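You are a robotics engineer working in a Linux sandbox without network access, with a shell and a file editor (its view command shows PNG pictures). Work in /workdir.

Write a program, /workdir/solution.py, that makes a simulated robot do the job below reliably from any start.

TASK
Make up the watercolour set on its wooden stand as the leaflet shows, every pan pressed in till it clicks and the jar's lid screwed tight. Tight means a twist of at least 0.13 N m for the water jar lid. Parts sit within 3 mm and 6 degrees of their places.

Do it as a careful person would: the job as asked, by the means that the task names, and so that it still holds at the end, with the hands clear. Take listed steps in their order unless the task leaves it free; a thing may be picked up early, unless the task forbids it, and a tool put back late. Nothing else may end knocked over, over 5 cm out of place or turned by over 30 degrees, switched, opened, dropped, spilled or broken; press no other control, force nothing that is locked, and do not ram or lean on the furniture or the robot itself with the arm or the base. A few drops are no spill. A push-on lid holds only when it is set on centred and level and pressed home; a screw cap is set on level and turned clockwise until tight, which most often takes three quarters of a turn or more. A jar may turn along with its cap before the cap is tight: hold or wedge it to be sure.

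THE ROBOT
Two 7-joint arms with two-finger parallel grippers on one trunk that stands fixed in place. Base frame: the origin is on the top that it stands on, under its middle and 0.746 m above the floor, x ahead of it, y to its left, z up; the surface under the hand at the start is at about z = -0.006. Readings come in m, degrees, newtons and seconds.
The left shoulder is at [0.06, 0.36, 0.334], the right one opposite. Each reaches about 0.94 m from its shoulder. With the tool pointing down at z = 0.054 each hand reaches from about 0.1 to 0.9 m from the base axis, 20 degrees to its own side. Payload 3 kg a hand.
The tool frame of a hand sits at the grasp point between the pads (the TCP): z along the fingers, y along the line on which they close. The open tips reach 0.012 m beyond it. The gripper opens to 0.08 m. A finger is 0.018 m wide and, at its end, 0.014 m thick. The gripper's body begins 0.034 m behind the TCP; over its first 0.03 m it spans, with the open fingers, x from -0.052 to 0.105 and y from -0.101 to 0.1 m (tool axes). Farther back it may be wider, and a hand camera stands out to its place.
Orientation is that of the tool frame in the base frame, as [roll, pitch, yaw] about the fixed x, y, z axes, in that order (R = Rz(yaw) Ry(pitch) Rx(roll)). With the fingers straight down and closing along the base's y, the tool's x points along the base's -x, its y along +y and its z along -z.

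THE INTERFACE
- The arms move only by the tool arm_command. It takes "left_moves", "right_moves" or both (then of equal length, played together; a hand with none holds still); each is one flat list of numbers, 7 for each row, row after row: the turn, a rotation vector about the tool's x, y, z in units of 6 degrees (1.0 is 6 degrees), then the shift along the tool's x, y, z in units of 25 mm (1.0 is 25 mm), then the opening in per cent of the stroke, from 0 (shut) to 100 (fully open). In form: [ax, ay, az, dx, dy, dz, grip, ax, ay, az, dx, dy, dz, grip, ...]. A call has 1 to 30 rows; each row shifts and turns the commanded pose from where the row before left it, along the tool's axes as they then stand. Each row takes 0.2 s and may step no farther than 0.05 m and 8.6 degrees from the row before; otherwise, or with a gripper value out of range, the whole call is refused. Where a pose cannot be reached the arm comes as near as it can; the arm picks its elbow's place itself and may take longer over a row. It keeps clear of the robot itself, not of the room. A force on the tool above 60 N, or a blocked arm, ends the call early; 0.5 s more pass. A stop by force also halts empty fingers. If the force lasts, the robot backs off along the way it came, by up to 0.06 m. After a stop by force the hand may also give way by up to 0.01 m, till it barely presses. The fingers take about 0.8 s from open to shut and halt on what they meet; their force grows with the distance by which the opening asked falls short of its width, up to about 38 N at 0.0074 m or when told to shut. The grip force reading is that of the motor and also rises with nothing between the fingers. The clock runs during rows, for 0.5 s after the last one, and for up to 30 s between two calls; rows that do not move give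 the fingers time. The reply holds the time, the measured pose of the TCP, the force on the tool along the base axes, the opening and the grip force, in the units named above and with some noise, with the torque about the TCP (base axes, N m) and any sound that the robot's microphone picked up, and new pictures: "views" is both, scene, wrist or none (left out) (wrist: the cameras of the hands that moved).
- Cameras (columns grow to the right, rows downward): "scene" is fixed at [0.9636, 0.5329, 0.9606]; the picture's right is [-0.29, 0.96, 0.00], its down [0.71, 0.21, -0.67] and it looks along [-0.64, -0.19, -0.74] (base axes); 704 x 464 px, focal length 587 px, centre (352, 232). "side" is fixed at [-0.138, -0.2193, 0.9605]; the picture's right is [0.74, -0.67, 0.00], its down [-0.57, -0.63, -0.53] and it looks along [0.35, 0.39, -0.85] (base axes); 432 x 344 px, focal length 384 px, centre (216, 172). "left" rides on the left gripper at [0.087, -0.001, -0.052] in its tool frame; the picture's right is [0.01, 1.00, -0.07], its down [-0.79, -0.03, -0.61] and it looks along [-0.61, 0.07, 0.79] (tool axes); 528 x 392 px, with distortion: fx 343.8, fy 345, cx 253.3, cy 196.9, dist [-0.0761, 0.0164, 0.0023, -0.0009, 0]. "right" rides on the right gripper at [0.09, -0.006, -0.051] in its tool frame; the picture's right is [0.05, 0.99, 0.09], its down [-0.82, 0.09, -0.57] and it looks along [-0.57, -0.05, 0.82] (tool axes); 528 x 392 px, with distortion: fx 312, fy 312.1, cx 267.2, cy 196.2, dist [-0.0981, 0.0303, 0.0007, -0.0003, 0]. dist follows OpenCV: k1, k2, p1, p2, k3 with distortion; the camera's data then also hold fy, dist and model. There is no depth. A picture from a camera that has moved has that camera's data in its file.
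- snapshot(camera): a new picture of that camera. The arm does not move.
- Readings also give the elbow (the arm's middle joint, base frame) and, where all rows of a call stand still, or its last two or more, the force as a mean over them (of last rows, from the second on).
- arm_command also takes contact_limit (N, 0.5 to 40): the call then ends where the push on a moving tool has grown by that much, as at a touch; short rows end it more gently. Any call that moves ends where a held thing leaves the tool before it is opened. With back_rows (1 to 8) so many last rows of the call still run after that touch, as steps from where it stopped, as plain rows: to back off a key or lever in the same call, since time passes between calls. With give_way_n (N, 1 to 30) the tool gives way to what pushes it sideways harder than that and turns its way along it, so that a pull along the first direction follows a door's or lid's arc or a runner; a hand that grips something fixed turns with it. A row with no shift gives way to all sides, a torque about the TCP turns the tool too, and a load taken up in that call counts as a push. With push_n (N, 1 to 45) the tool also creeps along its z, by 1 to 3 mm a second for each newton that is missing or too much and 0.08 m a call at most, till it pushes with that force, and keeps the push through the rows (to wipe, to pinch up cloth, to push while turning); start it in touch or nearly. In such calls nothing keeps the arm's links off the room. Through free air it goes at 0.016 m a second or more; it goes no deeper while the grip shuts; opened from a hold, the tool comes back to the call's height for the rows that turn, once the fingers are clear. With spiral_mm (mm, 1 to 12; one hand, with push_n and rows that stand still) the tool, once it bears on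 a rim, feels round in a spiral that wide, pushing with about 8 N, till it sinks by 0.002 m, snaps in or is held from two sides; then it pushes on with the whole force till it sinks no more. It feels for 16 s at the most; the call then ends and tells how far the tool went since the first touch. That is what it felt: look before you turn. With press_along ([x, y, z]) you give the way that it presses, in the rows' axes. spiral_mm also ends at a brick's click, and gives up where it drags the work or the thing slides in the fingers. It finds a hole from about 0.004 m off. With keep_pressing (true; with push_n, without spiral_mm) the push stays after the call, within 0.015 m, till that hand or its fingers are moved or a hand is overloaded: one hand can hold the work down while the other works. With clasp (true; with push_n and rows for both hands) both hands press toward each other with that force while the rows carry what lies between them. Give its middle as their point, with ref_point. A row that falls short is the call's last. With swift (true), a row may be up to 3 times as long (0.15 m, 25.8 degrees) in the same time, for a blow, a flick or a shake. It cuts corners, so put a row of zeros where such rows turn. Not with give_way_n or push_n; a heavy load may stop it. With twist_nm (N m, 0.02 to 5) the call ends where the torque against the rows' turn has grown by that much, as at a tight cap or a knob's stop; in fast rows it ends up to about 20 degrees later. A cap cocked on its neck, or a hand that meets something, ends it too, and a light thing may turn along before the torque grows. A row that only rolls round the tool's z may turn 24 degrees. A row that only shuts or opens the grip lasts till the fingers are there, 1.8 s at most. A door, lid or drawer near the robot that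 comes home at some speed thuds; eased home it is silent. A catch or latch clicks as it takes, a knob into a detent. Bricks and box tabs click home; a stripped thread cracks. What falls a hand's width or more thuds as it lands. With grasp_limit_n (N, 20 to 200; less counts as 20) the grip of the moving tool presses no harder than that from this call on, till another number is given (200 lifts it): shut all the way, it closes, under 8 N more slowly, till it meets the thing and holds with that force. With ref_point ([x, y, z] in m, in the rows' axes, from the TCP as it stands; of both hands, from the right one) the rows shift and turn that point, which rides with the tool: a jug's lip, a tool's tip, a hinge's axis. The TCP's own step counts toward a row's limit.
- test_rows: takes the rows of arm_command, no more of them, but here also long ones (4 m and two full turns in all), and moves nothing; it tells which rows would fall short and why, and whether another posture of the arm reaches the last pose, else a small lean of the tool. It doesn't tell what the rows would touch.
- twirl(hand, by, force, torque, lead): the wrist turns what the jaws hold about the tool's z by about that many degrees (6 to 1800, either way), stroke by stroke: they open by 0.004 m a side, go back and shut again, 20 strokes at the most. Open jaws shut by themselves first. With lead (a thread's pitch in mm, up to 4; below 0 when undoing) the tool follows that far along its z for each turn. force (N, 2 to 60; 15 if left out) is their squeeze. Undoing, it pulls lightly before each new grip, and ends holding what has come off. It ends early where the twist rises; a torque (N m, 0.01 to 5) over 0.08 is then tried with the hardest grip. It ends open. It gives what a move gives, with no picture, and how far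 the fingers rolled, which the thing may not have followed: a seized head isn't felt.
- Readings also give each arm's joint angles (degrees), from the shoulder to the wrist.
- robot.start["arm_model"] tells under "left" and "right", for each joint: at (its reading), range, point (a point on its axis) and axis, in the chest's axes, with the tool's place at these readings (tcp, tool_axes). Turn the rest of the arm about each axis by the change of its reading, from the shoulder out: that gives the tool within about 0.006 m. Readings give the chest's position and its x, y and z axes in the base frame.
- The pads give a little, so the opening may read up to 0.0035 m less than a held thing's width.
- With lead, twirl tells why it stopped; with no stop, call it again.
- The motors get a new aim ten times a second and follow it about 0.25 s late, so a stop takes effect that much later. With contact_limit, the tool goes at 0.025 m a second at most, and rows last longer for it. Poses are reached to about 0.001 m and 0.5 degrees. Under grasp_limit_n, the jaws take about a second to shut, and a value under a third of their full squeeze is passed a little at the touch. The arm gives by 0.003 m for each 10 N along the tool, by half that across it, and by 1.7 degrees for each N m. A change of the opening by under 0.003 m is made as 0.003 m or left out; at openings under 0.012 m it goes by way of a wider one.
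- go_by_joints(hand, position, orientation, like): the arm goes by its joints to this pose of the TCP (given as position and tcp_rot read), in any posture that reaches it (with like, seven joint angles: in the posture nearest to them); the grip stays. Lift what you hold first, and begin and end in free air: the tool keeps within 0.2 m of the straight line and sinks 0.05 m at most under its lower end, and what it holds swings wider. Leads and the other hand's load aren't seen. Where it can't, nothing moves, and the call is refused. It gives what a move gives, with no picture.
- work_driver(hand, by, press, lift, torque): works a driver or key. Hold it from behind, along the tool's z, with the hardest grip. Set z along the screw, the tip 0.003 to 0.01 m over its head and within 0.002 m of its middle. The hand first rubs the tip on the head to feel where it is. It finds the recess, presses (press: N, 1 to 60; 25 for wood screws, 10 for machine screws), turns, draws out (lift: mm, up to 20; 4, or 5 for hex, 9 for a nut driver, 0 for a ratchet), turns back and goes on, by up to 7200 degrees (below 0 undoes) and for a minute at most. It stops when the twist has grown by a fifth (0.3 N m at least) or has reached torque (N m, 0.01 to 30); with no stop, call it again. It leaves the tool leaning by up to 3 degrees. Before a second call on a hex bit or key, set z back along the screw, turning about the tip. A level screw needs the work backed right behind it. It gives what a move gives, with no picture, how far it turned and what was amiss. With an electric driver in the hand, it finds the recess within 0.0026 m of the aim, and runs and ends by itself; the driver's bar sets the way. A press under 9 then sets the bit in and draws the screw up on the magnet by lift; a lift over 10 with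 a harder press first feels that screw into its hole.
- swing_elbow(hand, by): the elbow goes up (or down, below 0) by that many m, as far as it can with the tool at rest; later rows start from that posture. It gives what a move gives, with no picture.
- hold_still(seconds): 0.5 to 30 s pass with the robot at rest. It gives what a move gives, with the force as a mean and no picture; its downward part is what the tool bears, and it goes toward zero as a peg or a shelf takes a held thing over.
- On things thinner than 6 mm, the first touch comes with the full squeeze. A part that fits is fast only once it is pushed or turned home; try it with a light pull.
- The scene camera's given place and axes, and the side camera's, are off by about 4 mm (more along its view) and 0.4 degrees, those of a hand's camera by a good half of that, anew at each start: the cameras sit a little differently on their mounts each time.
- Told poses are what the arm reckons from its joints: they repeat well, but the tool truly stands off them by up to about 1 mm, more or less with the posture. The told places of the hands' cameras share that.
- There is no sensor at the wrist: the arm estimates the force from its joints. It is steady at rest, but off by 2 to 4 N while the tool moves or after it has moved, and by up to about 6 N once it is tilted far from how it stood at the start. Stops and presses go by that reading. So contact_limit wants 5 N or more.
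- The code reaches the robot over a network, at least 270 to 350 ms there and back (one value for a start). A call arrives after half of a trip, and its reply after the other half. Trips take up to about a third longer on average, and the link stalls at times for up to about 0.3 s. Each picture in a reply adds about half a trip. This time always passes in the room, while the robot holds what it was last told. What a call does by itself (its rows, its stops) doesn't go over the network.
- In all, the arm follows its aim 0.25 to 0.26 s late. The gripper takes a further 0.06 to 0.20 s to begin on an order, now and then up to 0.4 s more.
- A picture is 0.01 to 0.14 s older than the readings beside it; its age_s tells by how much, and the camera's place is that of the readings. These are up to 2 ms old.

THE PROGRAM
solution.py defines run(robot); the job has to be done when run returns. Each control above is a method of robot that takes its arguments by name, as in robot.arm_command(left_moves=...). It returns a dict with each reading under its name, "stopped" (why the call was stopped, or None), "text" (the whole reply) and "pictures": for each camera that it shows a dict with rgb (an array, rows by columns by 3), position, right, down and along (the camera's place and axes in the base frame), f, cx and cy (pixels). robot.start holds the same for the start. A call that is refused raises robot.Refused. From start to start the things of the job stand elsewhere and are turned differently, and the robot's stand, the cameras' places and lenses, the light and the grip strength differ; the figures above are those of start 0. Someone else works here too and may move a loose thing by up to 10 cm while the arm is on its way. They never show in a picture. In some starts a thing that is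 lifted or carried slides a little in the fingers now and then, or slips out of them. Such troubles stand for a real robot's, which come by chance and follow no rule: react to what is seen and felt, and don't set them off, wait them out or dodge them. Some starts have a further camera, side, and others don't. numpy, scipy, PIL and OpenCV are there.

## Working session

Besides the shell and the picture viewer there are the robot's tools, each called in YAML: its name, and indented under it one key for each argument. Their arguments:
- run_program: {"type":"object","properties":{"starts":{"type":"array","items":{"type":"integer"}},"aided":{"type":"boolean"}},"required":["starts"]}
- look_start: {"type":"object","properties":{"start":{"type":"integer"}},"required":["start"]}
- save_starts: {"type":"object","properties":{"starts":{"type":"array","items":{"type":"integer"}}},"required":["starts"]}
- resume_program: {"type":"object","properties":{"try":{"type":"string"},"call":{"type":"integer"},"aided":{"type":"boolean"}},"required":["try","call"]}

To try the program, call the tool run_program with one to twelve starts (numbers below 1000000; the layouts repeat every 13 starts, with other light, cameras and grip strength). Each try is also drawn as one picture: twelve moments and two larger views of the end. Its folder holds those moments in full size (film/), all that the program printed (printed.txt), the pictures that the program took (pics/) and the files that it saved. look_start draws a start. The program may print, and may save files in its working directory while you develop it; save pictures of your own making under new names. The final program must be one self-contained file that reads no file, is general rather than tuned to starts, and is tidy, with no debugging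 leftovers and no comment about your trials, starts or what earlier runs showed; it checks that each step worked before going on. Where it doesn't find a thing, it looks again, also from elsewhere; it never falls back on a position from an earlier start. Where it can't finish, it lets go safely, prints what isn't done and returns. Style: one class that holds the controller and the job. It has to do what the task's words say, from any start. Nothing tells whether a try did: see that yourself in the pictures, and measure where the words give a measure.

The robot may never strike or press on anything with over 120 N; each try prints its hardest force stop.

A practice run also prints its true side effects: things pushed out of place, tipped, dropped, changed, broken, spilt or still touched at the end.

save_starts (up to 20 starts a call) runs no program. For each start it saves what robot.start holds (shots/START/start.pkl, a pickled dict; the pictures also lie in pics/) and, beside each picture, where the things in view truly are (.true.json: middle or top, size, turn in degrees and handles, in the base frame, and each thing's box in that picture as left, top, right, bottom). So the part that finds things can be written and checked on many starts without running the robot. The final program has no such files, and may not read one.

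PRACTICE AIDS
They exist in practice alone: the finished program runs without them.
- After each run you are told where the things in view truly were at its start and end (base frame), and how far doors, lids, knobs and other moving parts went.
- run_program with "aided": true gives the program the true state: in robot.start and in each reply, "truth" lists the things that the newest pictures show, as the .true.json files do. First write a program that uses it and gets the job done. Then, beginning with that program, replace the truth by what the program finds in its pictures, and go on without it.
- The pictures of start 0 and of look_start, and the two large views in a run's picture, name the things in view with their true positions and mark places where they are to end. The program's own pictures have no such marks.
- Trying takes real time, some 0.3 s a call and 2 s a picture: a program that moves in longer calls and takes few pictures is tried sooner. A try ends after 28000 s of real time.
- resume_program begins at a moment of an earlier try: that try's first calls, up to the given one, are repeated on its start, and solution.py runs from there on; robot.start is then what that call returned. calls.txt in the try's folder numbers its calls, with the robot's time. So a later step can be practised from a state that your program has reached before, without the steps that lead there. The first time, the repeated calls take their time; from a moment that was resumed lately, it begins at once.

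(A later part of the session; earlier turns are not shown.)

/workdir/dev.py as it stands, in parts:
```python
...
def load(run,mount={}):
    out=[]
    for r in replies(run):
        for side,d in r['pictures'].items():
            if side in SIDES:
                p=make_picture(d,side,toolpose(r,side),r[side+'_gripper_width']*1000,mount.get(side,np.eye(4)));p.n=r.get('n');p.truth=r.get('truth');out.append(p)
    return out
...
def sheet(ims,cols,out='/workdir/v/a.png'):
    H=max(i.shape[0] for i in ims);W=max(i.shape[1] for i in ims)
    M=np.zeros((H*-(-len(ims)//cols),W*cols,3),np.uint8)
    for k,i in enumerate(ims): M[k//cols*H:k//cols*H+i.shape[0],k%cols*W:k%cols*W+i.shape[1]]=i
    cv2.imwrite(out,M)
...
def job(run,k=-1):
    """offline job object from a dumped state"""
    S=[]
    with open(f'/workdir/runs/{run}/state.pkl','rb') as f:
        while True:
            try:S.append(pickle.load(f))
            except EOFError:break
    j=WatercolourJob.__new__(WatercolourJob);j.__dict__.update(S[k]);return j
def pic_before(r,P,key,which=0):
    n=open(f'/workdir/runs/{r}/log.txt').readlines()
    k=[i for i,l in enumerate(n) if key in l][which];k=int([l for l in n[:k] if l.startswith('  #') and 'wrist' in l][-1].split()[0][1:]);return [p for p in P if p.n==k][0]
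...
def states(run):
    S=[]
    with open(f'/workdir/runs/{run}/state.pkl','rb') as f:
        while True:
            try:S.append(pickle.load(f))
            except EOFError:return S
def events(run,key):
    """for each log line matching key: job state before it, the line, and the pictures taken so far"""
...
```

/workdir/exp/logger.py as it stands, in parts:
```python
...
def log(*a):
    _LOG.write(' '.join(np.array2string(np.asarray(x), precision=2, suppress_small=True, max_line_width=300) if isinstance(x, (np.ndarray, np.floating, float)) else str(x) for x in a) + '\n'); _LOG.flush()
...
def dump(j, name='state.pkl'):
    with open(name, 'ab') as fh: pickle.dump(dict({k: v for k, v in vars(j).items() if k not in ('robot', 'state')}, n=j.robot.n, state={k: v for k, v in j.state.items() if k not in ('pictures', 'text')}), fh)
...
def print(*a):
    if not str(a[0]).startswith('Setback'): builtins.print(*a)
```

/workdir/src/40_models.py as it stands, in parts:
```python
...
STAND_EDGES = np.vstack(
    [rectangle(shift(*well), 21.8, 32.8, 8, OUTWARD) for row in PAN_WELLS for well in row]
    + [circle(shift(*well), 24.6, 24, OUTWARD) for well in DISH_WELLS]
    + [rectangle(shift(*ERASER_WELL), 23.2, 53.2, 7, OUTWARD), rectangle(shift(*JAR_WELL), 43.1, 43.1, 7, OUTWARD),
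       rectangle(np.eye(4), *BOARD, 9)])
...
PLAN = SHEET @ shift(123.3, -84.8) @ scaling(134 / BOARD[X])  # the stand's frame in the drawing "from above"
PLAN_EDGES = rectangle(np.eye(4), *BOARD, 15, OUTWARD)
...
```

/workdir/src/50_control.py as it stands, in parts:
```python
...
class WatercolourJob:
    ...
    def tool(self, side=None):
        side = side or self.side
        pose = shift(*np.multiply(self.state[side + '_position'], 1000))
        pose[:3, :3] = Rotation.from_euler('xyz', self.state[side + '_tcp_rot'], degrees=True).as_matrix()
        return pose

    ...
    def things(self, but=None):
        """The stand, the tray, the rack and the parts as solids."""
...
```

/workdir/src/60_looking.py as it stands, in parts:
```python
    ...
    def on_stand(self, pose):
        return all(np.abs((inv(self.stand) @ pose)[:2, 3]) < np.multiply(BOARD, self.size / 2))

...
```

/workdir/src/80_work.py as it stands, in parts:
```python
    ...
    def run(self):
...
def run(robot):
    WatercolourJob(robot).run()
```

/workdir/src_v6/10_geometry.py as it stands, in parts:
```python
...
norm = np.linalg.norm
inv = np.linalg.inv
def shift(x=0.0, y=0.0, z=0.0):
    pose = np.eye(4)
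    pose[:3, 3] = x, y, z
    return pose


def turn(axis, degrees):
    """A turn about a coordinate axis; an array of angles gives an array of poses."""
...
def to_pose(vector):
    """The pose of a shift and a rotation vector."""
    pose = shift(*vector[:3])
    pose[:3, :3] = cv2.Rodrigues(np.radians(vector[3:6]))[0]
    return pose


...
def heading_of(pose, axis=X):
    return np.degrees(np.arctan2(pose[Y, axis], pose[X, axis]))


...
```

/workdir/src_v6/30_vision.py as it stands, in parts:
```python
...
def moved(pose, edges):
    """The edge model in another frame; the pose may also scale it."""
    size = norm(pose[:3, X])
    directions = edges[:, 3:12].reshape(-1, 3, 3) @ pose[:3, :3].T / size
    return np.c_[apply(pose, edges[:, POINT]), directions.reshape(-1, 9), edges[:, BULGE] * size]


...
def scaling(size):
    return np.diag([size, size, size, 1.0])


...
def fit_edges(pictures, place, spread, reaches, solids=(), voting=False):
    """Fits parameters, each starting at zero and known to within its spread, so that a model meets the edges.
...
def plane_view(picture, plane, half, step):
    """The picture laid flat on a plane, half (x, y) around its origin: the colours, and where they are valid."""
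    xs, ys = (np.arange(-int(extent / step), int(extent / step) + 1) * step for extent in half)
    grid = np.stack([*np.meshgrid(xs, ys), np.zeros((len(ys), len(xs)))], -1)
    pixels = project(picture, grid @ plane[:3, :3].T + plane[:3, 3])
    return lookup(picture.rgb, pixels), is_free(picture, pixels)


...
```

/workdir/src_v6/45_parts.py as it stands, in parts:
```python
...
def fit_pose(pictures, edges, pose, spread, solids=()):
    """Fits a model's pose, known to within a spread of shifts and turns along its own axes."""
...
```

```bash
cd /workdir && python ev.py runs/035_start201 | cut -c1-400;  python ev.py runs/035_start{203,214,138} | grep -E 'NIP|<|==|SLID|OFF|DROP|refused|pencil|brush' | cut -c1-400
```

```text
== runs/035_start201

#62 177s yellow pan l47 g-1.08 i1.11 ok(0.2,0.3,0.7) click22
#87 227s green pan l24 g-1.13 i1.52 ok(0.0,-0.2,1.8) click24 SLID white pan [29.28 -12.92 0.] [29.2 -13.6 -0.5] [-1.7 -0.7 1.8] 8.3
#121 292s white pan l36 VIA g-1.13 i0.48 OFF(207.0,39.2,4.8,0,0,0)
#138 325s white pan r24 OFF(206.9,39.1,4.6,0,0,-0) g-1.08 i0.59 ok(0.1,-0.0,0.5) click51
#170 391s orange pan l24 VIA g-1.13 i-0.2 OFF(151.6,37.8,5.3,0,0,-0)
#188 430s orange pan r-12 OFF(151.7,38.0,5.2,0,0,-1) g-1.28 i1.44 ok(0.4,0.2,1.6) click43
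#217 484s red pan l36 g-1.28 DROP <arm was stopped on its way> found[412, 398, 1] c3#235 RAKE[-16, -13][-16, -12] found[395, 385, 1] c0#250
#250 577s red pan r24 g-1.28 refused i0.87 ok(-0.1,0.6,1.3) click16
#279 639s pink pan l36 g-1.08 i1.75 ok(-0.0,0.5,1.5) click54
#308 697s blue pan l47 t10.5 g-1.33 i1.72 ok(0.2,0.1,0.8) click29
#333 742s grey pan l47 g-1.08 i3.66 i6.66 i3.36 i3.56 i3.56 i3.66 i7.56 i3.46 ok(-0.1,0.8,1.7) click39
#373 812s purple pan l47 g-1.08 i1.62 ok(0.3,0.0,0.7) click42
#403 873s brown pan l36 g-1.28 i1.16 ok(0.2,0.0,2.2) click31
#434 936s teal pan l24 VIA g-1.13 i0.9 OFF(95.5,97.9,5.3,0,0,0)
#452 972s teal pan r0 OFF(95.2,98.1,4.8,0,0,-0) g-1.08 DROP <teal pan slipped out of grip> found[343, 66, 23] c5F#469
#469 1009s teal pan l-24 VIA OFF(150.4,102.6,8.8,0,0,6) g-1.19 i-0.0 found[226, 510, 9] c-2#493
#493 1079s black pan l47 g-1.08 i1.77 ok(0.4,0.1,0.8) click35
#520 1140s teal pan l36 g-1.08 i0.77 ok(0.2,0.4,1.3) click40
#546 1188s ink eraser l12 g-3.56 i0.68 ok(-0.6,0.5,0.5)
#564 1222s white dish l12 g-1.68 i-0.1 ok(-0.1,0.4,-0.6)
#582 1258s white dish l-12 g-1.28 i-0.7 ok(0.4,-0.2,-0.4)
#600 1295s t blue jar l0 g-0.18 i0.31 ok(-0.7,0.7,0.1)
#620 1339s low pencil r0 g-1.84 i-0.7 ok(-0.1,0.1,-0.0)
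#642 1383s wash brush r0 g-1.84 i-0.5 ok(-0.6,0.9,-0.0)
#662 1420s ound brush r0 g-1.74 i-0.0 ok(-0.2,0.4,0.0)
#682 1458s black lid l0 g-1.27 i4.01 i-0.8 ok(0.0,-0.1,-0.6) NIP 16.8 0.25 0.59 0.12 NIP 18. 0.12 0.58 0.1 <TWIRL True 6.17 5.77> ok(0.0,-0.6,-5.5) END 1743
== runs/035_start203
#257 536s grey pan l36 g-1.65 i1.55 ok(0.3,0.3,2.3) click24 SLID brown pan [22.51 -22.74 0.] [22.6 -22.1 0.1] [-3. -0.3 0.2] 7.6
#408 819s t blue jar r47 t36.5 <arm has no clear way>
#409 832s t blue jar r53 t36.5 <arm has no clear way>
#438 911s low pencil l12 g-2.66 i-0.7 OFF(2.4,1.1,0.0,-0,-0,0)
#457 945s low pencil l12 OFF(2.6,1.1,0.0,-0,-0,-0) g-1.96 i0.21 OFF(-2.5,0.5,0.0,-0,-0,-0)
#475 974s low pencil l12 ok(-0.2,0.4,0.0)
#480 982s wash brush l12 g-1.96 i-0.2 ok(1.9,-0.4,-0.0)
#500 1016s ound brush l24 g-1.96 i-0.5 ok(-1.0,0.4,0.0)
#520 1052s black lid l36 g-2.53 i4.06 i3.86 i4.26 i4.16 i4.16 i3.86 i4.46 i4.26 OFF(-5.2,7.8,1.3,-14,-9,0)
#553 1109s black lid l12 OFF(-5.6,7.6,-0.1,0,0,1) g-1.53 i7.02 i6.92 i6.62 i6.22 i6.42 i6.42 i4.82 i5.92 ok(-0.2,0.6,-0.9) NIP 8. 0.11 0.41 0.08 NIP 9.6 0.08 0.36 0. <TWIRL True 6.75 5.35> ok(-0.0,0.2,-5.4) END 1401
== runs/035_start214
#88 220s green pan l24 g-0.98 i0.96 ok(0.1,-0.4,1.8) click36 SLID white pan [29.22 -13.04 0.] [28.6 -13.4 0.1] [-4.1 1.9 1.8] 8.2
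#123 284s white pan l36 VIA g-0.98 i-0.9 OFF(206.4,38.1,4.9,0,0,0)
#140 313s white pan r24 OFF(206.7,38.2,5.5,0,0,0) g-1.24 i1.88 ok(0.2,0.4,0.7) click41
#171 376s orange pan l24 VIA g-0.98 i0.04 OFF(151.7,38.9,5.5,0,0,0)
#189 413s orange pan r-12 OFF(152.0,39.1,5.3,0,0,0) g-1.24 i1.06 ok(0.0,-0.2,1.6) click42
#341 681s purple pan l47 g-1.24 DROP <purple pan slipped out of grip> found[257, 604, 9] c4#356
#388 785s brown pan l24 VIA g-0.98 i0.31 OFF(124.6,99.1,5.6,0,0,0)
#406 822s brown pan r-12 OFF(124.9,99.2,5.5,0,0,-0) g-1.24 i1.53 ok(-0.4,0.1,1.1) click43
#562 1120s low pencil r0 g-1.66 i-0.0 ok(-0.1,0.3,0.0)
#584 1160s wash brush r0 g-1.66 i-0.7 ok(-0.6,0.1,-0.0)
#603 1194s ound brush r0 g-1.66 i-0.4 ok(-0.5,0.3,0.0)
#623 1229s black lid l0 g-1.45 i3.16 i-1.0 ok(-0.6,-0.1,-0.3) NIP 12.4 0.06 0.46 0.02 NIP 14.8 0.02 0.38 0.06 <TWIRL True 5.94 5.78> ok(-0.3,0.2,-5.9) END 1492
== runs/035_start138
#227 480s blue pan l36 <blue pan is no longer there> found[388, 434, 6] c8#239
#289 611s grey pan l36 g-1.08 i1.4 ok(-0.2,0.3,2.5) click27 SLID brown pan [22.67 -22.58 0.] [22. -20.9 -0.8] [-1.9 2.1 -0.7] 7.6
#457 924s t blue jar r47 t36.5 <arm has no clear way>
#485 1001s low pencil l-12 g-2.14 i0.13 ok(-0.3,0.1,0.0)
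#507 1045s wash brush l-12 g-2.14 i0.51 ok(0.0,-0.5,0.0)
#527 1080s ound brush l-12 g-1.64 i0.5 ok(0.4,-0.6,0.0)
#549 1118s black lid l36 g-2.35 i1.28 ok(0.5,-0.6,-1.1) NIP 16. -0.01 0.46 -0.06 NIP 16.8 -0.06 0.28 -0.06 <TWIRL True 6.77 5.34> ok(-0.0,0.4,-6.0) END 1398
```

View /workdir/runs/035_start203/film.png

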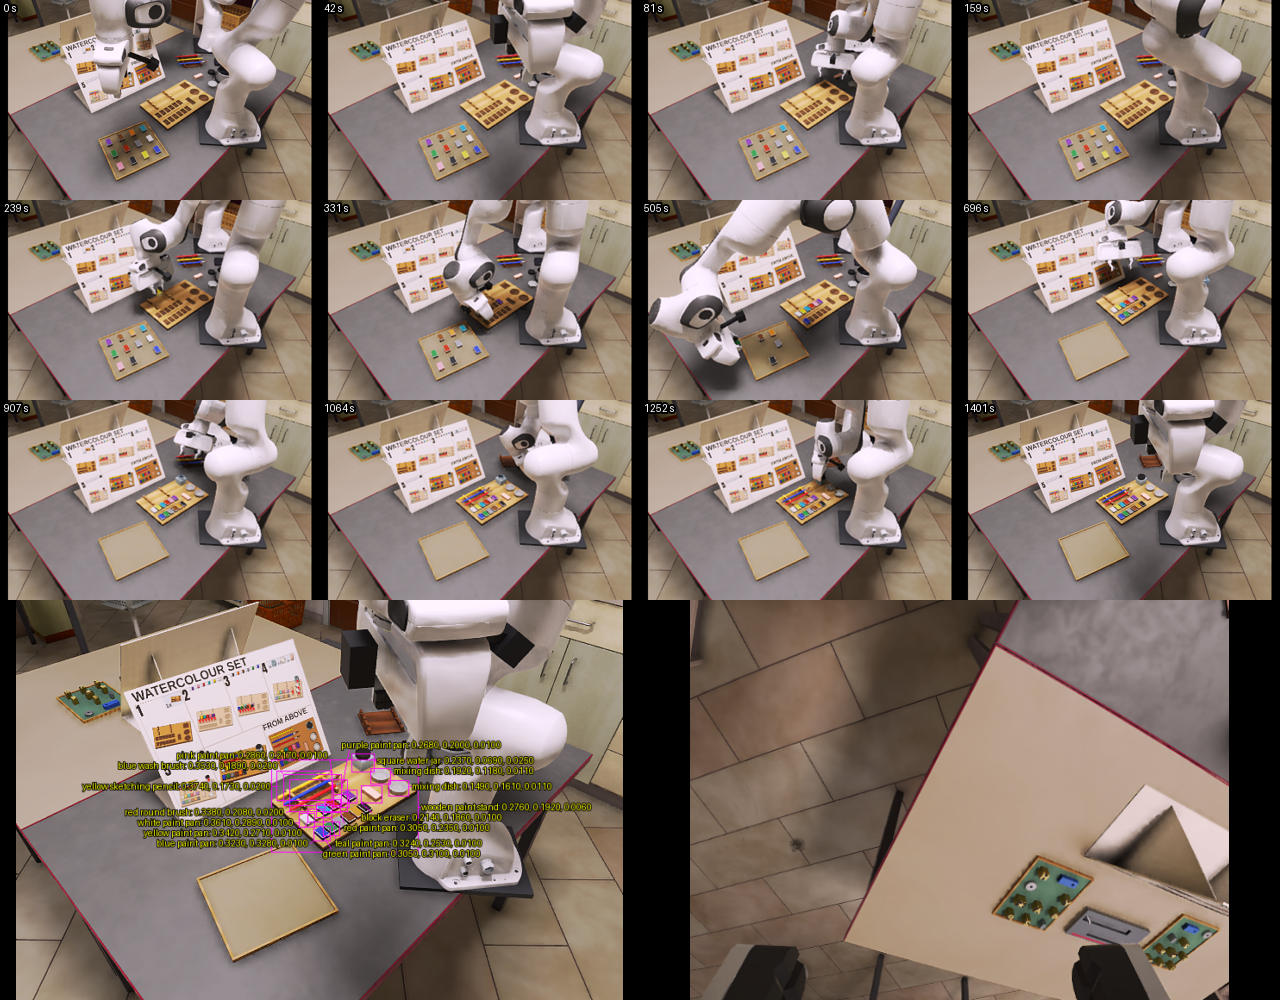

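```bash
cd /workdir && ls runs/035_start203 runs/035_start203/film; ls runs/035_start203/pics | tail -5; cat > t48.py <<'E'
import re,glob,collections
C=collections.defaultdict(list)
for f in sorted(glob.glob('runs/0[23]*/log.txt')):
    cur=None
    for l in list(open(f))+['PLAN x left 0 0 lean 0 ']:
        if l.startswith('PLAN'):
            if cur and cur[3]:C[cur[0].split()[-1]].append((f[5:-8].replace('_start',':'),)+cur[1:])
            m=re.match(r'PLAN (.*) (l|r)\w+ (\d+) (\d+) lean (\S+) ',l);cur=(m[1],m[2],m[5],[]) if 'None' in l else None
        if 'INSERT' in l and cur:cur[3].append(round(float(re.findall(r'\[(.*?)\]',l)[0].split()[2]),1))
for k,v in C.items():
    print(k,len(v),sorted(collections.Counter(len(x[3]) for x in v).items()))
for x in C['lid']:print(*x[:3],len(x[3]),x[3][0],x[3][-1],end=' | ')
print()
for k in('pan','jar','dish','eraser'):
  for x in C[k]:
    if len(x[3])>5:print(k,*x)
E
python t48.py
```

```text
runs/035_start203:
calls.txt
film
film.png
log.txt
pics
printed.txt
shots.pkl
solution.py
state.pkl

runs/035_start203/film:
00_0s.png
01_42s.png
02_81s.png
03_159s.png
04_239s.png
05_331s.png
06_505s.png
07_696s.png
08_907s.png
09_1064s.png
10_1252s.png
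11_1401s.png
717_left.png
719_left.json
719_left.png
721_left.json
721_left.png
pan 216 [(1, 198), (2, 5), (3, 7), (7, 1), (8, 5)]
eraser 20 [(1, 19), (8, 1)]
dish 28 [(1, 28)]
jar 21 [(1, 20), (8, 1)]
pencil 21 [(1, 20), (8, 1)]
brush 35 [(1, 34), (8, 1)]
lid 21 [(1, 12), (2, 5), (5, 1), (6, 1), (8, 2)]
020:157 r 12 1 -0.4 -0.4 | 020:158 r 12 1 0.6 0.6 | 020:159 r 12 1 2.0 2.0 | 020:161 r 12 1 -0.9 -0.9 | 020:163 r 24 2 4.3 -0.3 | 020:165 r 24 2 3.6 -1.6 | 020:166 l 12 1 -0.2 -0.2 | 020:167 r 12 1 -0.8 -0.8 | 031:182 l 0 1 0.2 0.2 | 031:185 r 24 1 -1.2 -1.2 | 031:187 l -24 1 -1.0 -1.0 | 031:188 l 0 1 0.1 0.1 | 031:192 l -12 1 -1.6 -1.6 | 031:194 r 24 2 3.9 -0.4 | 034:195 l 0 5 4.4 0.6 | 034:197 r 24 6 3.6 -0.1 | 035:138 l 36 1 1.3 1.3 | 035:201 l 0 2 4.0 -0.9 | 035:203 l 36 8 4.1 4.3 | 035:203 l 12 8 7.0 5.9 | 035:214 l 0 2 3.2 -1.0 | 
pan 020:162 l 47 [18.0, 18.0, 18.0, 18.0, 18.0, 18.0, 18.0, 17.9]
pan 034:197 l 0 [6.0, 4.8, 4.3, 5.9, 4.5, 5.8, 2.1]
pan 034:201 l 47 [18.0, 18.0, 18.0, 18.0, 18.0, 18.0, 18.0, 18.0]
pan 034:201 l 47 [3.4, 3.4, 3.2, 3.5, 3.2, 6.5, 7.5, 3.2]
pan 035:201 l 47 [3.7, 6.7, 3.4, 3.6, 3.6, 3.7, 7.6, 3.5]
pan 035:214 l 36 [7.4, 7.5, 5.5, 7.3, 5.6, 7.4, 8.4, 4.9]
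jar 020:166 r 47 [5.0, 3.9, 4.8, 4.4, 4.2, 4.2, 4.4, 4.4]
eraser 020:158 l 24 [3.1, 6.6, 3.1, 3.0, 3.0, 8.0, 8.0, 2.9]
```

```bash
cd /workdir && sed -n 110,183p src/45*; cat src/30*
```

```text
def fit_pose(pictures, edges, pose, spread, solids=()):
    """Fits a model's pose, known to within a spread of shifts and turns along its own axes."""
    distance = min(norm(picture.eye[:3, 3] - pose[:3, 3]) for picture in pictures)
    reach = int(min(900 * max(spread[:3]) / distance, 60)) + 4
    fit = fit_edges(pictures, lambda v, p: moved(inv(p.eye) @ pose @ to_pose(v), edges), spread, (reach, 2, 2), solids, True)
    fit.pose = pose @ to_pose(fit.values)
    return fit


def locate(pictures, kind, pose, solids, tilt):
    """Fits a part's pose as lying level, or a stick's at its slope, unless a tilt of about that much fits clearly better."""
    if kind.long:
        fit, spread = fit_pose(pictures, kind.edges, pose, (4, 3, 0, 0, 0, 2), solids), (3, 3, 8, 0, tilt / 2, 2)
    else:
        level = shift(*pose[:3, 3]) @ turn(Z, heading_of(pose))
        fit, spread = fit_pose(pictures, kind.edges, level, (3, 3, 2, 0, 0, 4), solids), (2, 2, 2.5, tilt, tilt, 3)
    for start in [fit.pose] + [pose] * int(tilt_of(pose) > 1):
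        if tilt and fit.quality < 0.9:
            tilted = fit_pose(pictures, kind.edges, start, spread, solids)
            if tilted.quality > fit.quality + 0.06 and (kind.long or tilt_of(tilted.pose) > 4):
                fit = tilted
    return fit


def slide_along(picture, kind, pose):
    """A stick's pose, either way round and shifted along it, at which its outline and its paint best meet the picture."""
    poses = np.array([pose @ flip @ shift(x) for flip in turn(Z, [0, 180]) for x in range(-44, 45, 2)])
    view = match_edges(picture, np.vstack([moved(inv(picture.eye) @ pose, kind.edges) for pose in poses]), 1.3, ())
    outlined = np.where(view.shown, view.weights, 0.7).reshape(len(poses), -1)
    pixels = project(picture, apply(poses, kind.paint))
    colours = lookup(picture.rgb, pixels) + 10
    tints = colours / colours.mean(2, keepdims=True) - 1
    paint = np.median(tints, (0, 1))
    painted = np.where(is_free(picture, pixels), np.clip(tints @ paint / (0.8 * paint @ paint + 0.01), 0, 1), 0.7)
    return poses[(outlined.mean(1) + 1.5 * painted.reshape(len(poses), -1, 2).max(2).mean(1)).argmax()]


def footprint(kind):
    return spots(np.linspace(-1, 1, 21), np.linspace(-1, 1, 7), 0) * kind.half


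def overlap(kind, pose, other):
    return norm((inv(pose) @ other)[:2, 3] / kind.half[:2]) < 1.6


def sightings(picture, kind, floor, count):
    """The poses at which the picture shows something like the kind's outline on a floor of that height."""
    eye, top = picture.eye, kind.outline[0, Z]
    distance = (floor + kind.half[Z] + top - eye[Z, 3]) / eye[Z, Z]
    plane = shift(*(eye[:3, 3] + eye[:3, Z] * distance)) @ turn(Z, heading_of(eye))
    angles = [0] if kind.round else np.arange(0, 180 if kind.long else kind.symmetry, min(6, 0.4 * distance / kind.half.max()))
    peaks = scan(picture, kind.outline, plane, (0.85 * distance, 0.7 * distance), distance / 280, angles, 10 * count)
    poses = [pose @ shift(z=-top) for _, pose in peaks]
    if not kind.long:
        return [pose @ flip for pose in poses[:count] for flip in turn(Z, range(0, kind.symmetry, 180))]
    poses = [pose for i, pose in enumerate(poses) if not any(overlap(kind, other, pose) for other in poses[:i])]
    fits = [fit_pose([picture], shaft(0, [(-55, 4.5), (55, 4.5)], 6), pose, (0, 3, 0, 0, 0, 2)) for pose in poses[:count]]
    return [slide_along(picture, kind, fit.pose) for fit in fits if fit.quality > 0.5]


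def misfit(colours, paint, light, doubt):
    """How unlike a paint most of the colours are, allowing for sheen and for a light that is only roughly known."""
    if not len(colours):
        return np.inf
    gain, sheen, hue = (grid.reshape(-1, 1) for grid in np.meshgrid(
        np.geomspace(0.25, 2.2, 30), np.linspace(0, 150, 11), np.radians(range(-15, 16, 5))))
    tints = Rotation.from_rotvec(hue * np.full(3, 3 ** -0.5)).apply(paint).clip(0)
    looks = np.minimum(np.hypot(gain * tints, sheen), 255)
    costs = (((colours[:, None] - looks) / (6 + 0.04 * looks.max(1, keepdims=True))) ** 2).sum(2)
    costs += ((np.log(gain / light) / doubt) ** 2 + (sheen / gain / 50) ** 2 + (hue / 0.12) ** 2).ravel()
    return np.percentile(costs.min(1), 70)


# ---------------------------------------------------------------- pictures and edge models

# An edge model has one row for each sample: its point, the edge's direction, the normal of the face that shows it,
# the direction of its brighter side (or zeros), and how far a round shaft's outline lies beside the point.
POINT, TANGENT, FACING, BRIGHT, BULGE = slice(0, 3), slice(3, 6), slice(6, 9), slice(9, 12), slice(12, 13)
ANY, UP, DOWN, INWARD, OUTWARD = (0, 0, 0), (0, 0, 1), (0, 0, -1), (-1, 0, 0), (1, 0, 0)


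def edge(start, end, count, bright=ANY, facing=UP, bulge=0.0):
    way = np.subtract(end, start)
    shares = 0.06 + 0.88 * (np.arange(count) + 0.5) / count
    return np.array([np.r_[start + share * way, way / norm(way), facing, bright, bulge] for share in shares])


def moved(pose, edges):
    """The edge model in another frame; the pose may also scale it."""
    size = norm(pose[:3, X])
    directions = edges[:, 3:12].reshape(-1, 3, 3) @ pose[:3, :3].T / size
    return np.c_[apply(pose, edges[:, POINT]), directions.reshape(-1, 9), edges[:, BULGE] * size]


def rectangle(pose, length, width, spacing, bright=ANY, facing=UP):
    """A rectangle's edges in the pose's xy plane."""
    return moved(pose, np.vstack([
        moved(turn(Z, angle), edge((a / 2, -b / 2, 0), (a / 2, b / 2, 0), int(b / spacing) + 1, bright, facing))
        for angle, a, b in ((0, length, width), (90, width, length), (180, length, width), (270, width, length))]))


def circle(pose, radius, count, bright=ANY, facing=UP):
    sample = edge((radius, -1, 0), (radius, 1, 0), 1, bright, facing)
    return np.vstack([moved(pose @ turn(Z, 360 * i / count), sample) for i in range(count)])


def posts(length, width, low, high, count):
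    """The upright edges of a box, once for each face that shows them."""
    return np.vstack([edge((x * length / 2, y * width / 2, low), (x * length / 2, y * width / 2, high), count, ANY, facing)
                      for x in (-1, 1) for y in (-1, 1) for facing in ((x, 0, 0), (0, y, 0))])


def shaft(height, profile, spacing):
    """The outline of a round shaft along x, with a profile of (x, radius) pairs."""
    xs, radii = np.transpose(profile)
    return np.vstack([edge((x - 1, 0, height), (x + 1, 0, height), 1, ANY, ANY, sign * np.interp(x, xs, radii))
                      for x in np.arange(xs[0] + 2, xs[-1], spacing) for sign in (-1, 1)])


def scaling(size):
    return np.diag([size, size, size, 1.0])


def box_corners(low, high):
    return np.array([(x, y, z) for x in (low[X], high[X]) for y in (low[Y], high[Y]) for z in (low[Z], high[Z])], float)


def make_picture(data, side, tool, opening, mount):
    """A hand camera's picture with its pose (eye) and a mask of what the fingers leave free."""
    told = shift(*np.multiply(data['position'], 1000))
    told[:3, :3] = Rotation.from_matrix(np.transpose([data['right'], data['down'], data['along']])).as_matrix()
    rgb = np.asarray(data['rgb'], np.float32)
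    picture = Record(rgb=rgb, side=side, tool=tool, told=told, eye=told @ mount, free=np.zeros(rgb.shape[:2], np.uint8),
                     focal=np.array([data['f'], data.get('fy', data['f'])]), centre=np.array([data['cx'], data['cy']]),
                     dist=data.get('dist', np.zeros(5)))
    picture.free[3:-3, 3:-3] = 1
    inner = opening / 2
    for sign in (-1, 1):
        knuckle = box_corners((-10, inner, -10), (10, inner + 15, -8))
        for end in (box_corners((-9, inner, 0), (9, inner + 14, 12)), box_corners((-11, inner, -40), (11, inner + 28, -34))):
            cover(picture, apply(tool, np.vstack([knuckle, end]) * [1, sign, 1]))
    return picture


def to_pixels(picture, points):
    """Pixels of points given in the camera's frame; those far outside its view come out negative."""
    depth = np.maximum(points[..., Z], 1e-3)
    x, y = points[..., X] / depth, points[..., Y] / depth
    k1, k2, p1, p2, k3 = picture.dist
    r = np.minimum(x * x + y * y, 2.5)
    grow = 1 + r * (k1 + r * (k2 + r * k3))
    bent = np.stack([x * grow + 2 * p1 * x * y + p2 * (r + 2 * x * x), y * grow + p1 * (r + 2 * y * y) + 2 * p2 * x * y], -1)
    return np.where(r[..., None] < 2.5, picture.centre + picture.focal * bent, -1000)


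def project(picture, points):
    return to_pixels(picture, apply(inv(picture.eye), points))


def lookup(image, pixels, how=cv2.INTER_LINEAR):
    """The image's values at pixels (n, 2) or (n, m, 2); zero outside it."""
    pixels = np.asarray(pixels, np.float32)
    values = cv2.remap(image, pixels.reshape(len(pixels), -1, 2), None, how)
    return values.reshape(pixels.shape[:-1] + image.shape[2:])


def is_free(picture, pixels):
    return lookup(picture.free, pixels, cv2.INTER_NEAREST) > 0


def cover(picture, points):
    """Marks the hull of the points as hiding what lies behind it."""
    pixels = project(picture, points)
    pixels = pixels[pixels[:, 0] > -1000]
    if len(pixels):
        hull = cv2.convexHull(np.round(pixels).astype(np.int32))
        cv2.fillConvexPoly(picture.free, hull, 0)
        cv2.polylines(picture.free, [hull], True, 0, 5)


def hidden(points, eye, solids):
    """Which of the points the solids hide from an eye."""
    if not len(solids) or not len(points):
        return np.zeros(len(points), bool)
    shares = np.linspace(0.1, 0.93, 28)[:, None, None] ** 2
    return (distances(points + shares * (eye - points), solids) < 0.5).any((0, 2))


def in_view(picture, edges, solids=()):
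    """The samples of a model, given in the camera's frame, as they show: points, pixels, normals, visibility."""
    beside = np.cross(edges[:, TANGENT], edges[:, POINT])
    points = edges[:, POINT] + edges[:, BULGE] * beside / norm(beside, axis=1, keepdims=True)
    pixels = to_pixels(picture, points)
    along = to_pixels(picture, points + 0.1 * edges[:, TANGENT]) - pixels
    normals = along[:, ::-1] * [1, -1] / np.maximum(norm(along, axis=1, keepdims=True), 1e-9)
    facing = (edges[:, FACING] * points).sum(1) <= -0.25 * norm(points, axis=1) * norm(edges[:, FACING], axis=1)
    shown = facing & is_free(picture, pixels)
    shown[shown] = ~hidden(apply(picture.eye, points[shown]), picture.eye[:3, 3], solids)
    return Record(points=points, bulge=points - edges[:, POINT], pixels=pixels, normals=normals, facing=facing, shown=shown)


def match_edges(picture, edges, reach, solids):
    """Finds for each sample the best edge within reach pixels across it."""
    view = in_view(picture, edges, solids)
    steps = np.arange(-reach - 3, reach + 3.01, 1 / 3)
    across = view.pixels[:, None] + steps[:, None] * view.normals[:, None]
    along = view.normals[:, None, ::-1] * [-1, 1]
    profile = np.mean([lookup(picture.rgb, across + offset * along) for offset in range(-2, 3)], 0)
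    slope = 3 * gaussian_filter1d(profile, 2, axis=1, order=1)
    strength = norm(slope, axis=2) * np.sqrt(130 / (profile.mean(2) + 20))
    brighter = ((to_pixels(picture, view.points + 0.1 * edges[:, BRIGHT]) - view.pixels) * view.normals).sum(1)
    peaks = (strength >= np.roll(strength, 1, 1)) & (strength >= np.roll(strength, -1, 1)) & (np.abs(steps) <= reach)
    peaks &= (slope.sum(2) * np.sign(brighter)[:, None] >= 0) & is_free(picture, across)
    merit = peaks * np.sqrt(strength) * np.exp(-0.5 * (steps / reach) ** 2)
    rows, best = np.arange(len(edges)), merit.argmax(1).clip(1, len(steps) - 2)
    before, top, after = (strength[rows, best + i] for i in (-1, 0, 1))
    offset = steps[best] + ((before - after) / np.minimum(before - 2 * top + after, -1e-6)).clip(-1, 1) / 6
    view.found = view.pixels + offset[:, None] * view.normals
    view.evidence = view.shown[:, None] * peaks * np.clip((strength - 3) / 6, 0, 1)
    view.weights = view.evidence[rows, best]
    return view


def vote(evidence, slopes):
    """The change of parameters that puts most samples on an edge, from the evidence across each and its slopes."""
    random = np.random.default_rng(0)
    draws = 1.3 * random.normal(size=(6000, slopes.shape[1]))
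    fine = 1 / np.maximum(np.sqrt((slopes ** 2).mean(0)), 1.5)
    for blur in (4, 2.5, 2):
        smooth = gaussian_filter1d(evidence, blur, axis=1) * blur * 2.5
        columns = np.rint(3 * draws @ slopes.T + evidence.shape[1] // 2).astype(int).clip(0, evidence.shape[1] - 1)
        scores = smooth[np.arange(len(slopes)), columns].sum(1) - 0.005 * len(slopes) * (draws ** 2).sum(1)
        best = draws[np.argsort(-scores)[:60]]
        draws = np.vstack([best, np.repeat(best, 25, 0) + 0.7 * fine * random.normal(size=(1500, len(fine)))])
    return best[0]


def fit_edges(pictures, place, spread, reaches, solids=(), voting=False):
    """Fits parameters, each starting at zero and known to within its spread, so that a model meets the edges.

    place(parameters, picture) gives the model in that camera's frame. Edges are looked for within each of the reaches
    in turn; with voting, the first one is searched as a whole. The result holds the parameters, the share of the shown
    samples that lie on an edge (quality), and the number and the share of the samples that show.
    """
    spread = np.asarray(spread, float)
    values = np.zeros(len(spread))

    def misses(values):
        parts = []
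        for picture, view in zip(pictures, views):
            points = place(values * spread, picture)[:, POINT] + view.bulge
            parts.append(((to_pixels(picture, points) - view.found) * view.normals).sum(1))
        return np.concatenate(parts)[shown]

    for reach in reaches:
        views = [match_edges(picture, place(values * spread, picture), reach, solids) for picture in pictures]
        shown = np.concatenate([view.shown for view in views])
        if not shown.any():
            return Record(values=0 * spread, count=0, shown=0.0, quality=0.0)
        weights = np.concatenate([view.weights for view in views])[shown]
        start = misses(values)
        slopes = np.transpose([(misses(values + 1e-3 * unit) - start) / 1e-3 for unit in np.eye(len(values))])
        if voting:
            values, voting = vote(np.vstack([view.evidence for view in views])[shown], slopes), False
            continue
        change = np.zeros(len(values))
        for tolerance in np.geomspace(reach, max(reach / 6, 0.4), 5):
            trust = weights / (1 + ((start + slopes @ change) / tolerance) ** 2) / 0.6 ** 2
            change = -np.linalg.solve((slopes.T * trust) @ slopes + np.eye(len(values)), (slopes.T * trust) @ start + values)
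        values = values + change
    leeway = np.maximum(170 / np.concatenate([view.points[:, Z] for view in views])[shown], 1)
    return Record(values=values * spread, count=shown.sum(), shown=shown.sum() / sum(view.facing.sum() for view in views),
                  quality=np.mean(weights * (np.abs(misses(values)) < leeway)))


def plane_view(picture, plane, half, step):
    """The picture laid flat on a plane, half (x, y) around its origin: the colours, and where they are valid."""
    xs, ys = (np.arange(-int(extent / step), int(extent / step) + 1) * step for extent in half)
    grid = np.stack([*np.meshgrid(xs, ys), np.zeros((len(ys), len(xs)))], -1)
    pixels = project(picture, grid @ plane[:3, :3].T + plane[:3, 3])
    return lookup(picture.rgb, pixels), is_free(picture, pixels)


def scan(picture, outline, plane, half, step, angles, count):
    """The poses on a plane at which a flat outline fits the picture's edges best, as (score, pose) pairs."""
    margin = int(norm(outline[:, :2], axis=1).max() / step) + 2
    colours, valid = plane_view(picture, plane, np.add(half, margin * step), step)
    colours = cv2.GaussianBlur(np.sqrt(colours + 20), (0, 0), 0.8)
    across, down = (cv2.Sobel(colours, -1, i, 1 - i, scale=1 / 8) for i in (1, 0))
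    energy = (across ** 2 + down ** 2).sum(2) + 0.25 ** 2
    valid = cv2.erode(valid.astype(np.uint8), np.ones((5, 5), np.uint8))
    straight, slanted = valid * (across ** 2 - down ** 2).sum(2) / energy, valid * 2 * (across * down).sum(2) / energy
    maps = [(-np.cos(twice) * straight - np.sin(twice) * slanted).astype(np.float32)
            for twice in np.arange(24) * np.pi / 12]
    rows, columns = np.subtract(valid.shape, 2 * margin)
    best, best_angle = np.zeros((2, rows, columns), np.float32)
    for angle in angles:
        score = np.zeros_like(best)
        for x, y, _, tx, ty in moved(turn(Z, angle), outline)[:, :5]:
            row, column = margin + round(y / step), margin + round(x / step)
            score += maps[round(np.arctan2(ty, tx) / np.pi * 24) % 24][row:row + rows, column:column + columns]
        best_angle[score > best] = angle
        best = np.maximum(best, score)
    peaks = np.argwhere((best == cv2.dilate(best, np.ones((7, 7), np.uint8))) & (best > 0.25 * len(outline)))
    return [(best[row, column] / len(outline),
             plane @ shift((column - columns // 2) * step, (row - rows // 2) * step) @ turn(Z, float(best_angle[row, column])))
            for row, column in sorted(peaks, key=lambda peak: -best[tuple(peak)])[:count]]


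def colours_at(picture, points, solids=()):
    """The colours at those of the points that show."""
    pixels = project(picture, points)
    return lookup(picture.rgb, pixels)[is_free(picture, pixels) & ~hidden(points, picture.eye[:3, 3], solids)]
```

```bash
cd /workdir && python - <<'E'
import json,glob
for f in glob.glob('shots/1/pics/*scene*.true.json'):
    d=json.load(open(f));print(d.keys())
    for t in d['things']:
        if any(k in t['name'] for k in('brush','pencil','stand')):print(t)
E
python - <<'E'
import sys;sys.path.insert(0,'/workdir')
import os;os.chdir('/workdir')
from dev import *
for r in sorted(glob.glob('runs/0[123]*/shots.pkl')):
    with open(r,'rb') as f:
        x=pickle.load(f)
    if isinstance(x,dict) and x.get('truth'):print(r[5:-10],end=' ')
E
```

```text
dict_keys(['time_s', 'things'])
{'name': 'wooden paint stand', 'centre': [0.342, -0.155, 0.009], 'size': [0.322, 0.208, 0.032], 'yaw': -87.0, 'tilt': 0, 'foot_top_z': [-0.007, 0.025], 'box': [293, 143, 436, 264]}
{'name': 'red round brush', 'centre': [0.511, -0.479, 0.013], 'size': [0.191, 0.009, 0.009], 'yaw': -88.0, 'tilt': 7, 'foot_top_z': [0.008, 0.018], 'box': [389, 87, 434, 119]}
{'name': 'blue wash brush', 'centre': [0.428, -0.482, 0.013], 'size': [0.191, 0.009, 0.009], 'yaw': -88.0, 'tilt': 8, 'foot_top_z': [0.008, 0.018], 'box': [409, 102, 454, 136]}
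{'name': 'yellow sketching pencil', 'centre': [0.469, -0.478, 0.013], 'size': [0.179, 0.009, 0.009], 'yaw': -88.0, 'tilt': 8, 'foot_top_z': [0.008, 0.018], 'box': [399, 96, 442, 127]}
010_start1 010_start11 010_start4 013_start0 013_start10 013_start12 013_start2 013_start7 013_start8 013_start9 014_start12 014_start4 014_start9 018_start130 018_start134 018_start138 018_start142 019_start144 019_start146 019_start148 019_start149 019_start153 020_start157 020_start158 020_start159 020_start161 020_start162 020_start163 020_start165 020_start166 020_start167 025_start157 025_start162 031_start182 031_start185 031_start187 031_start188 031_start192 031_start194 032_start1 032_start182 032_start185 
```

View /workdir/start0/pics/000_side.png

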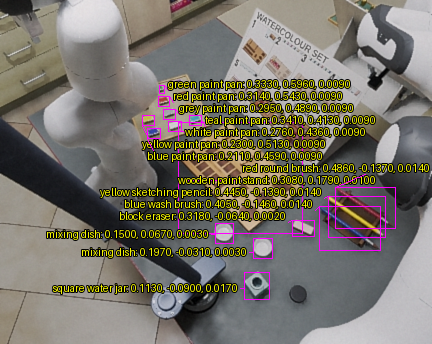

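```bash
cd /workdir && cat > t49.py <<'E'
from dev import *
import sys
ims=[]
for r in sys.argv[1:]:
    S=states(r);j=job(r);P=load(r,j.mount)
    a=pic_before(r,P,'leaflet');b=P[-1]
    plan=fit_pose([a],PLAN_EDGES,j.easel@PLAN,(8,8,5,1,1,1)).pose
    f=fit_edges([a],lambda v,p:moved(inv(p.eye)@plan@to_pose(v),STAND_EDGES),(1,1,1,.3,.3,.3),(2,1.5));plan=plan@to_pose(f.values)
    for p,pl in((a,plan),(b,j.stand@scaling(j.size)@shift(z=12.5))):
        im=plane_view(p,pl@shift(-40,57),(125,45),0.4)[0][::-1,:,::-1].astype(np.uint8).copy()
        for u,v0,v1 in((-148,20,68),(-5,20,68),(35.5,20,68),(-144.8,72,95),(7.2,72,95),(27.3,72,95),(-155,12,25),(-114,12,24),(-106,12,24),(-14,12,24),(-6,12,24)):
            x=int(round((u+40)/.4+312));
            for y in range(int(112-(v1-57)/.4),int(112-(v0-57)/.4),4):im[y:y+2,x]=(255,255,0)
        ims.append(im)
sheet(ims,2)
E
OMP_NUM_THREADS=1 python t49.py 035_start203 035_start201 034_start195 034_start197
```

```text
(no output)
```

View /workdir/v/a.png

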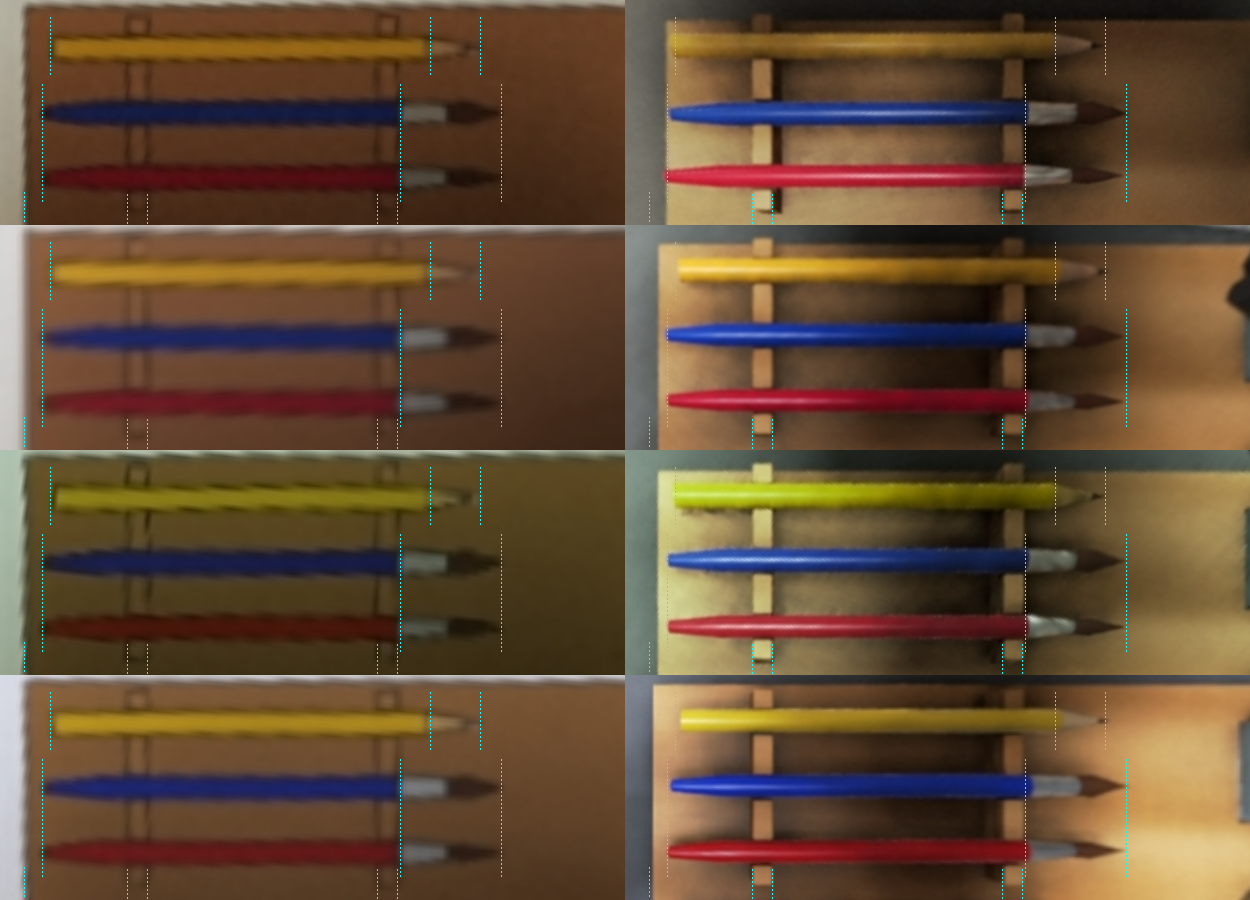

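```bash
cd /workdir && cat > t50.py <<'E'
"""collect stick inspections: (run, name, pictures, fitted pose, solids, size, truth centre)"""
from dev import *
import sys,dev
out=[]
for r in sorted(glob.glob('runs/0[123]*/log.txt')):
    r=r[5:-8]
    if int(r[:3]) not in(18,20,34,35):continue
    last=None
    for j,l,pics in events(r,r'track \w+ (pencil|wash brush|round brush)'):
        part=[p for p in j.parts if p.name in l][0]
        pos=np.array(re.findall(r'\[(.*?)\]',l)[-1].split(),float)
        two=sorted(pics[-2:],key=lambda p:-p.tool[2,3])
        if two[0].side!=two[1].side or norm(two[1].tool[:3,3]-pos)>40 or norm(two[0].tool[:3,3]-pos)>125 or abs(two[0].n-two[1].n)>2: continue
        on=j.on_stand(shift(*pos))
        pose=shift(*pos)@turn(Z,heading_of(j.stand if on else part.pose))
        if not hasattr(j,'rails'):j.rails=[]
        t=[t for p in two for t in (p.truth or []) if part.colour in t['name'] and 'pan' not in t['name']]
        for p in two:p.rgb=p.rgb.astype(np.uint8)
        out.append(Record(run=r,n=pics[-1].n,colour=part.colour,pics=two,pose=pose,solids=j.things(part),size=j.size,on=on,truth=np.multiply(t[-1]['centre'],1000) if t else None))
pickle.dump(out,open('sticks.pkl','wb'));print(len(out))
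E
OMP_NUM_THREADS=1 python t50.py && cat > t51.py <<'E'
from dev import *
import sys
E=pickle.load(open('sticks.pkl','rb'))
ims=[]
for e in [e for e in E if e.colour==sys.argv[1]][-int(sys.argv[2]):]:
    for p in e.pics:
        im,ok=plane_view(p,e.pose@scaling(e.size),(105,9),1/3);im=(im[::-1,:,::-1]*(.5+.5*ok[::-1,:,None])).astype(np.uint8).copy()
        for u in ((-84.8,67.2,87) if e.colour=='yellow' else (-88,54.5,95)):
            x=int(round(u*3+315));im[:9,x]=im[-9:,x]=(255,255,0)
        c=(inv(e.pose)@p.eye)[:3,3].round()
        cv2.putText(im,f'{e.run[-3:]} {e.n} {c}',(200,10),0,.35,(255,255,255));ims.append(im)
sheet(ims,2)
E
python t51.py yellow 20
```

```text
114
```

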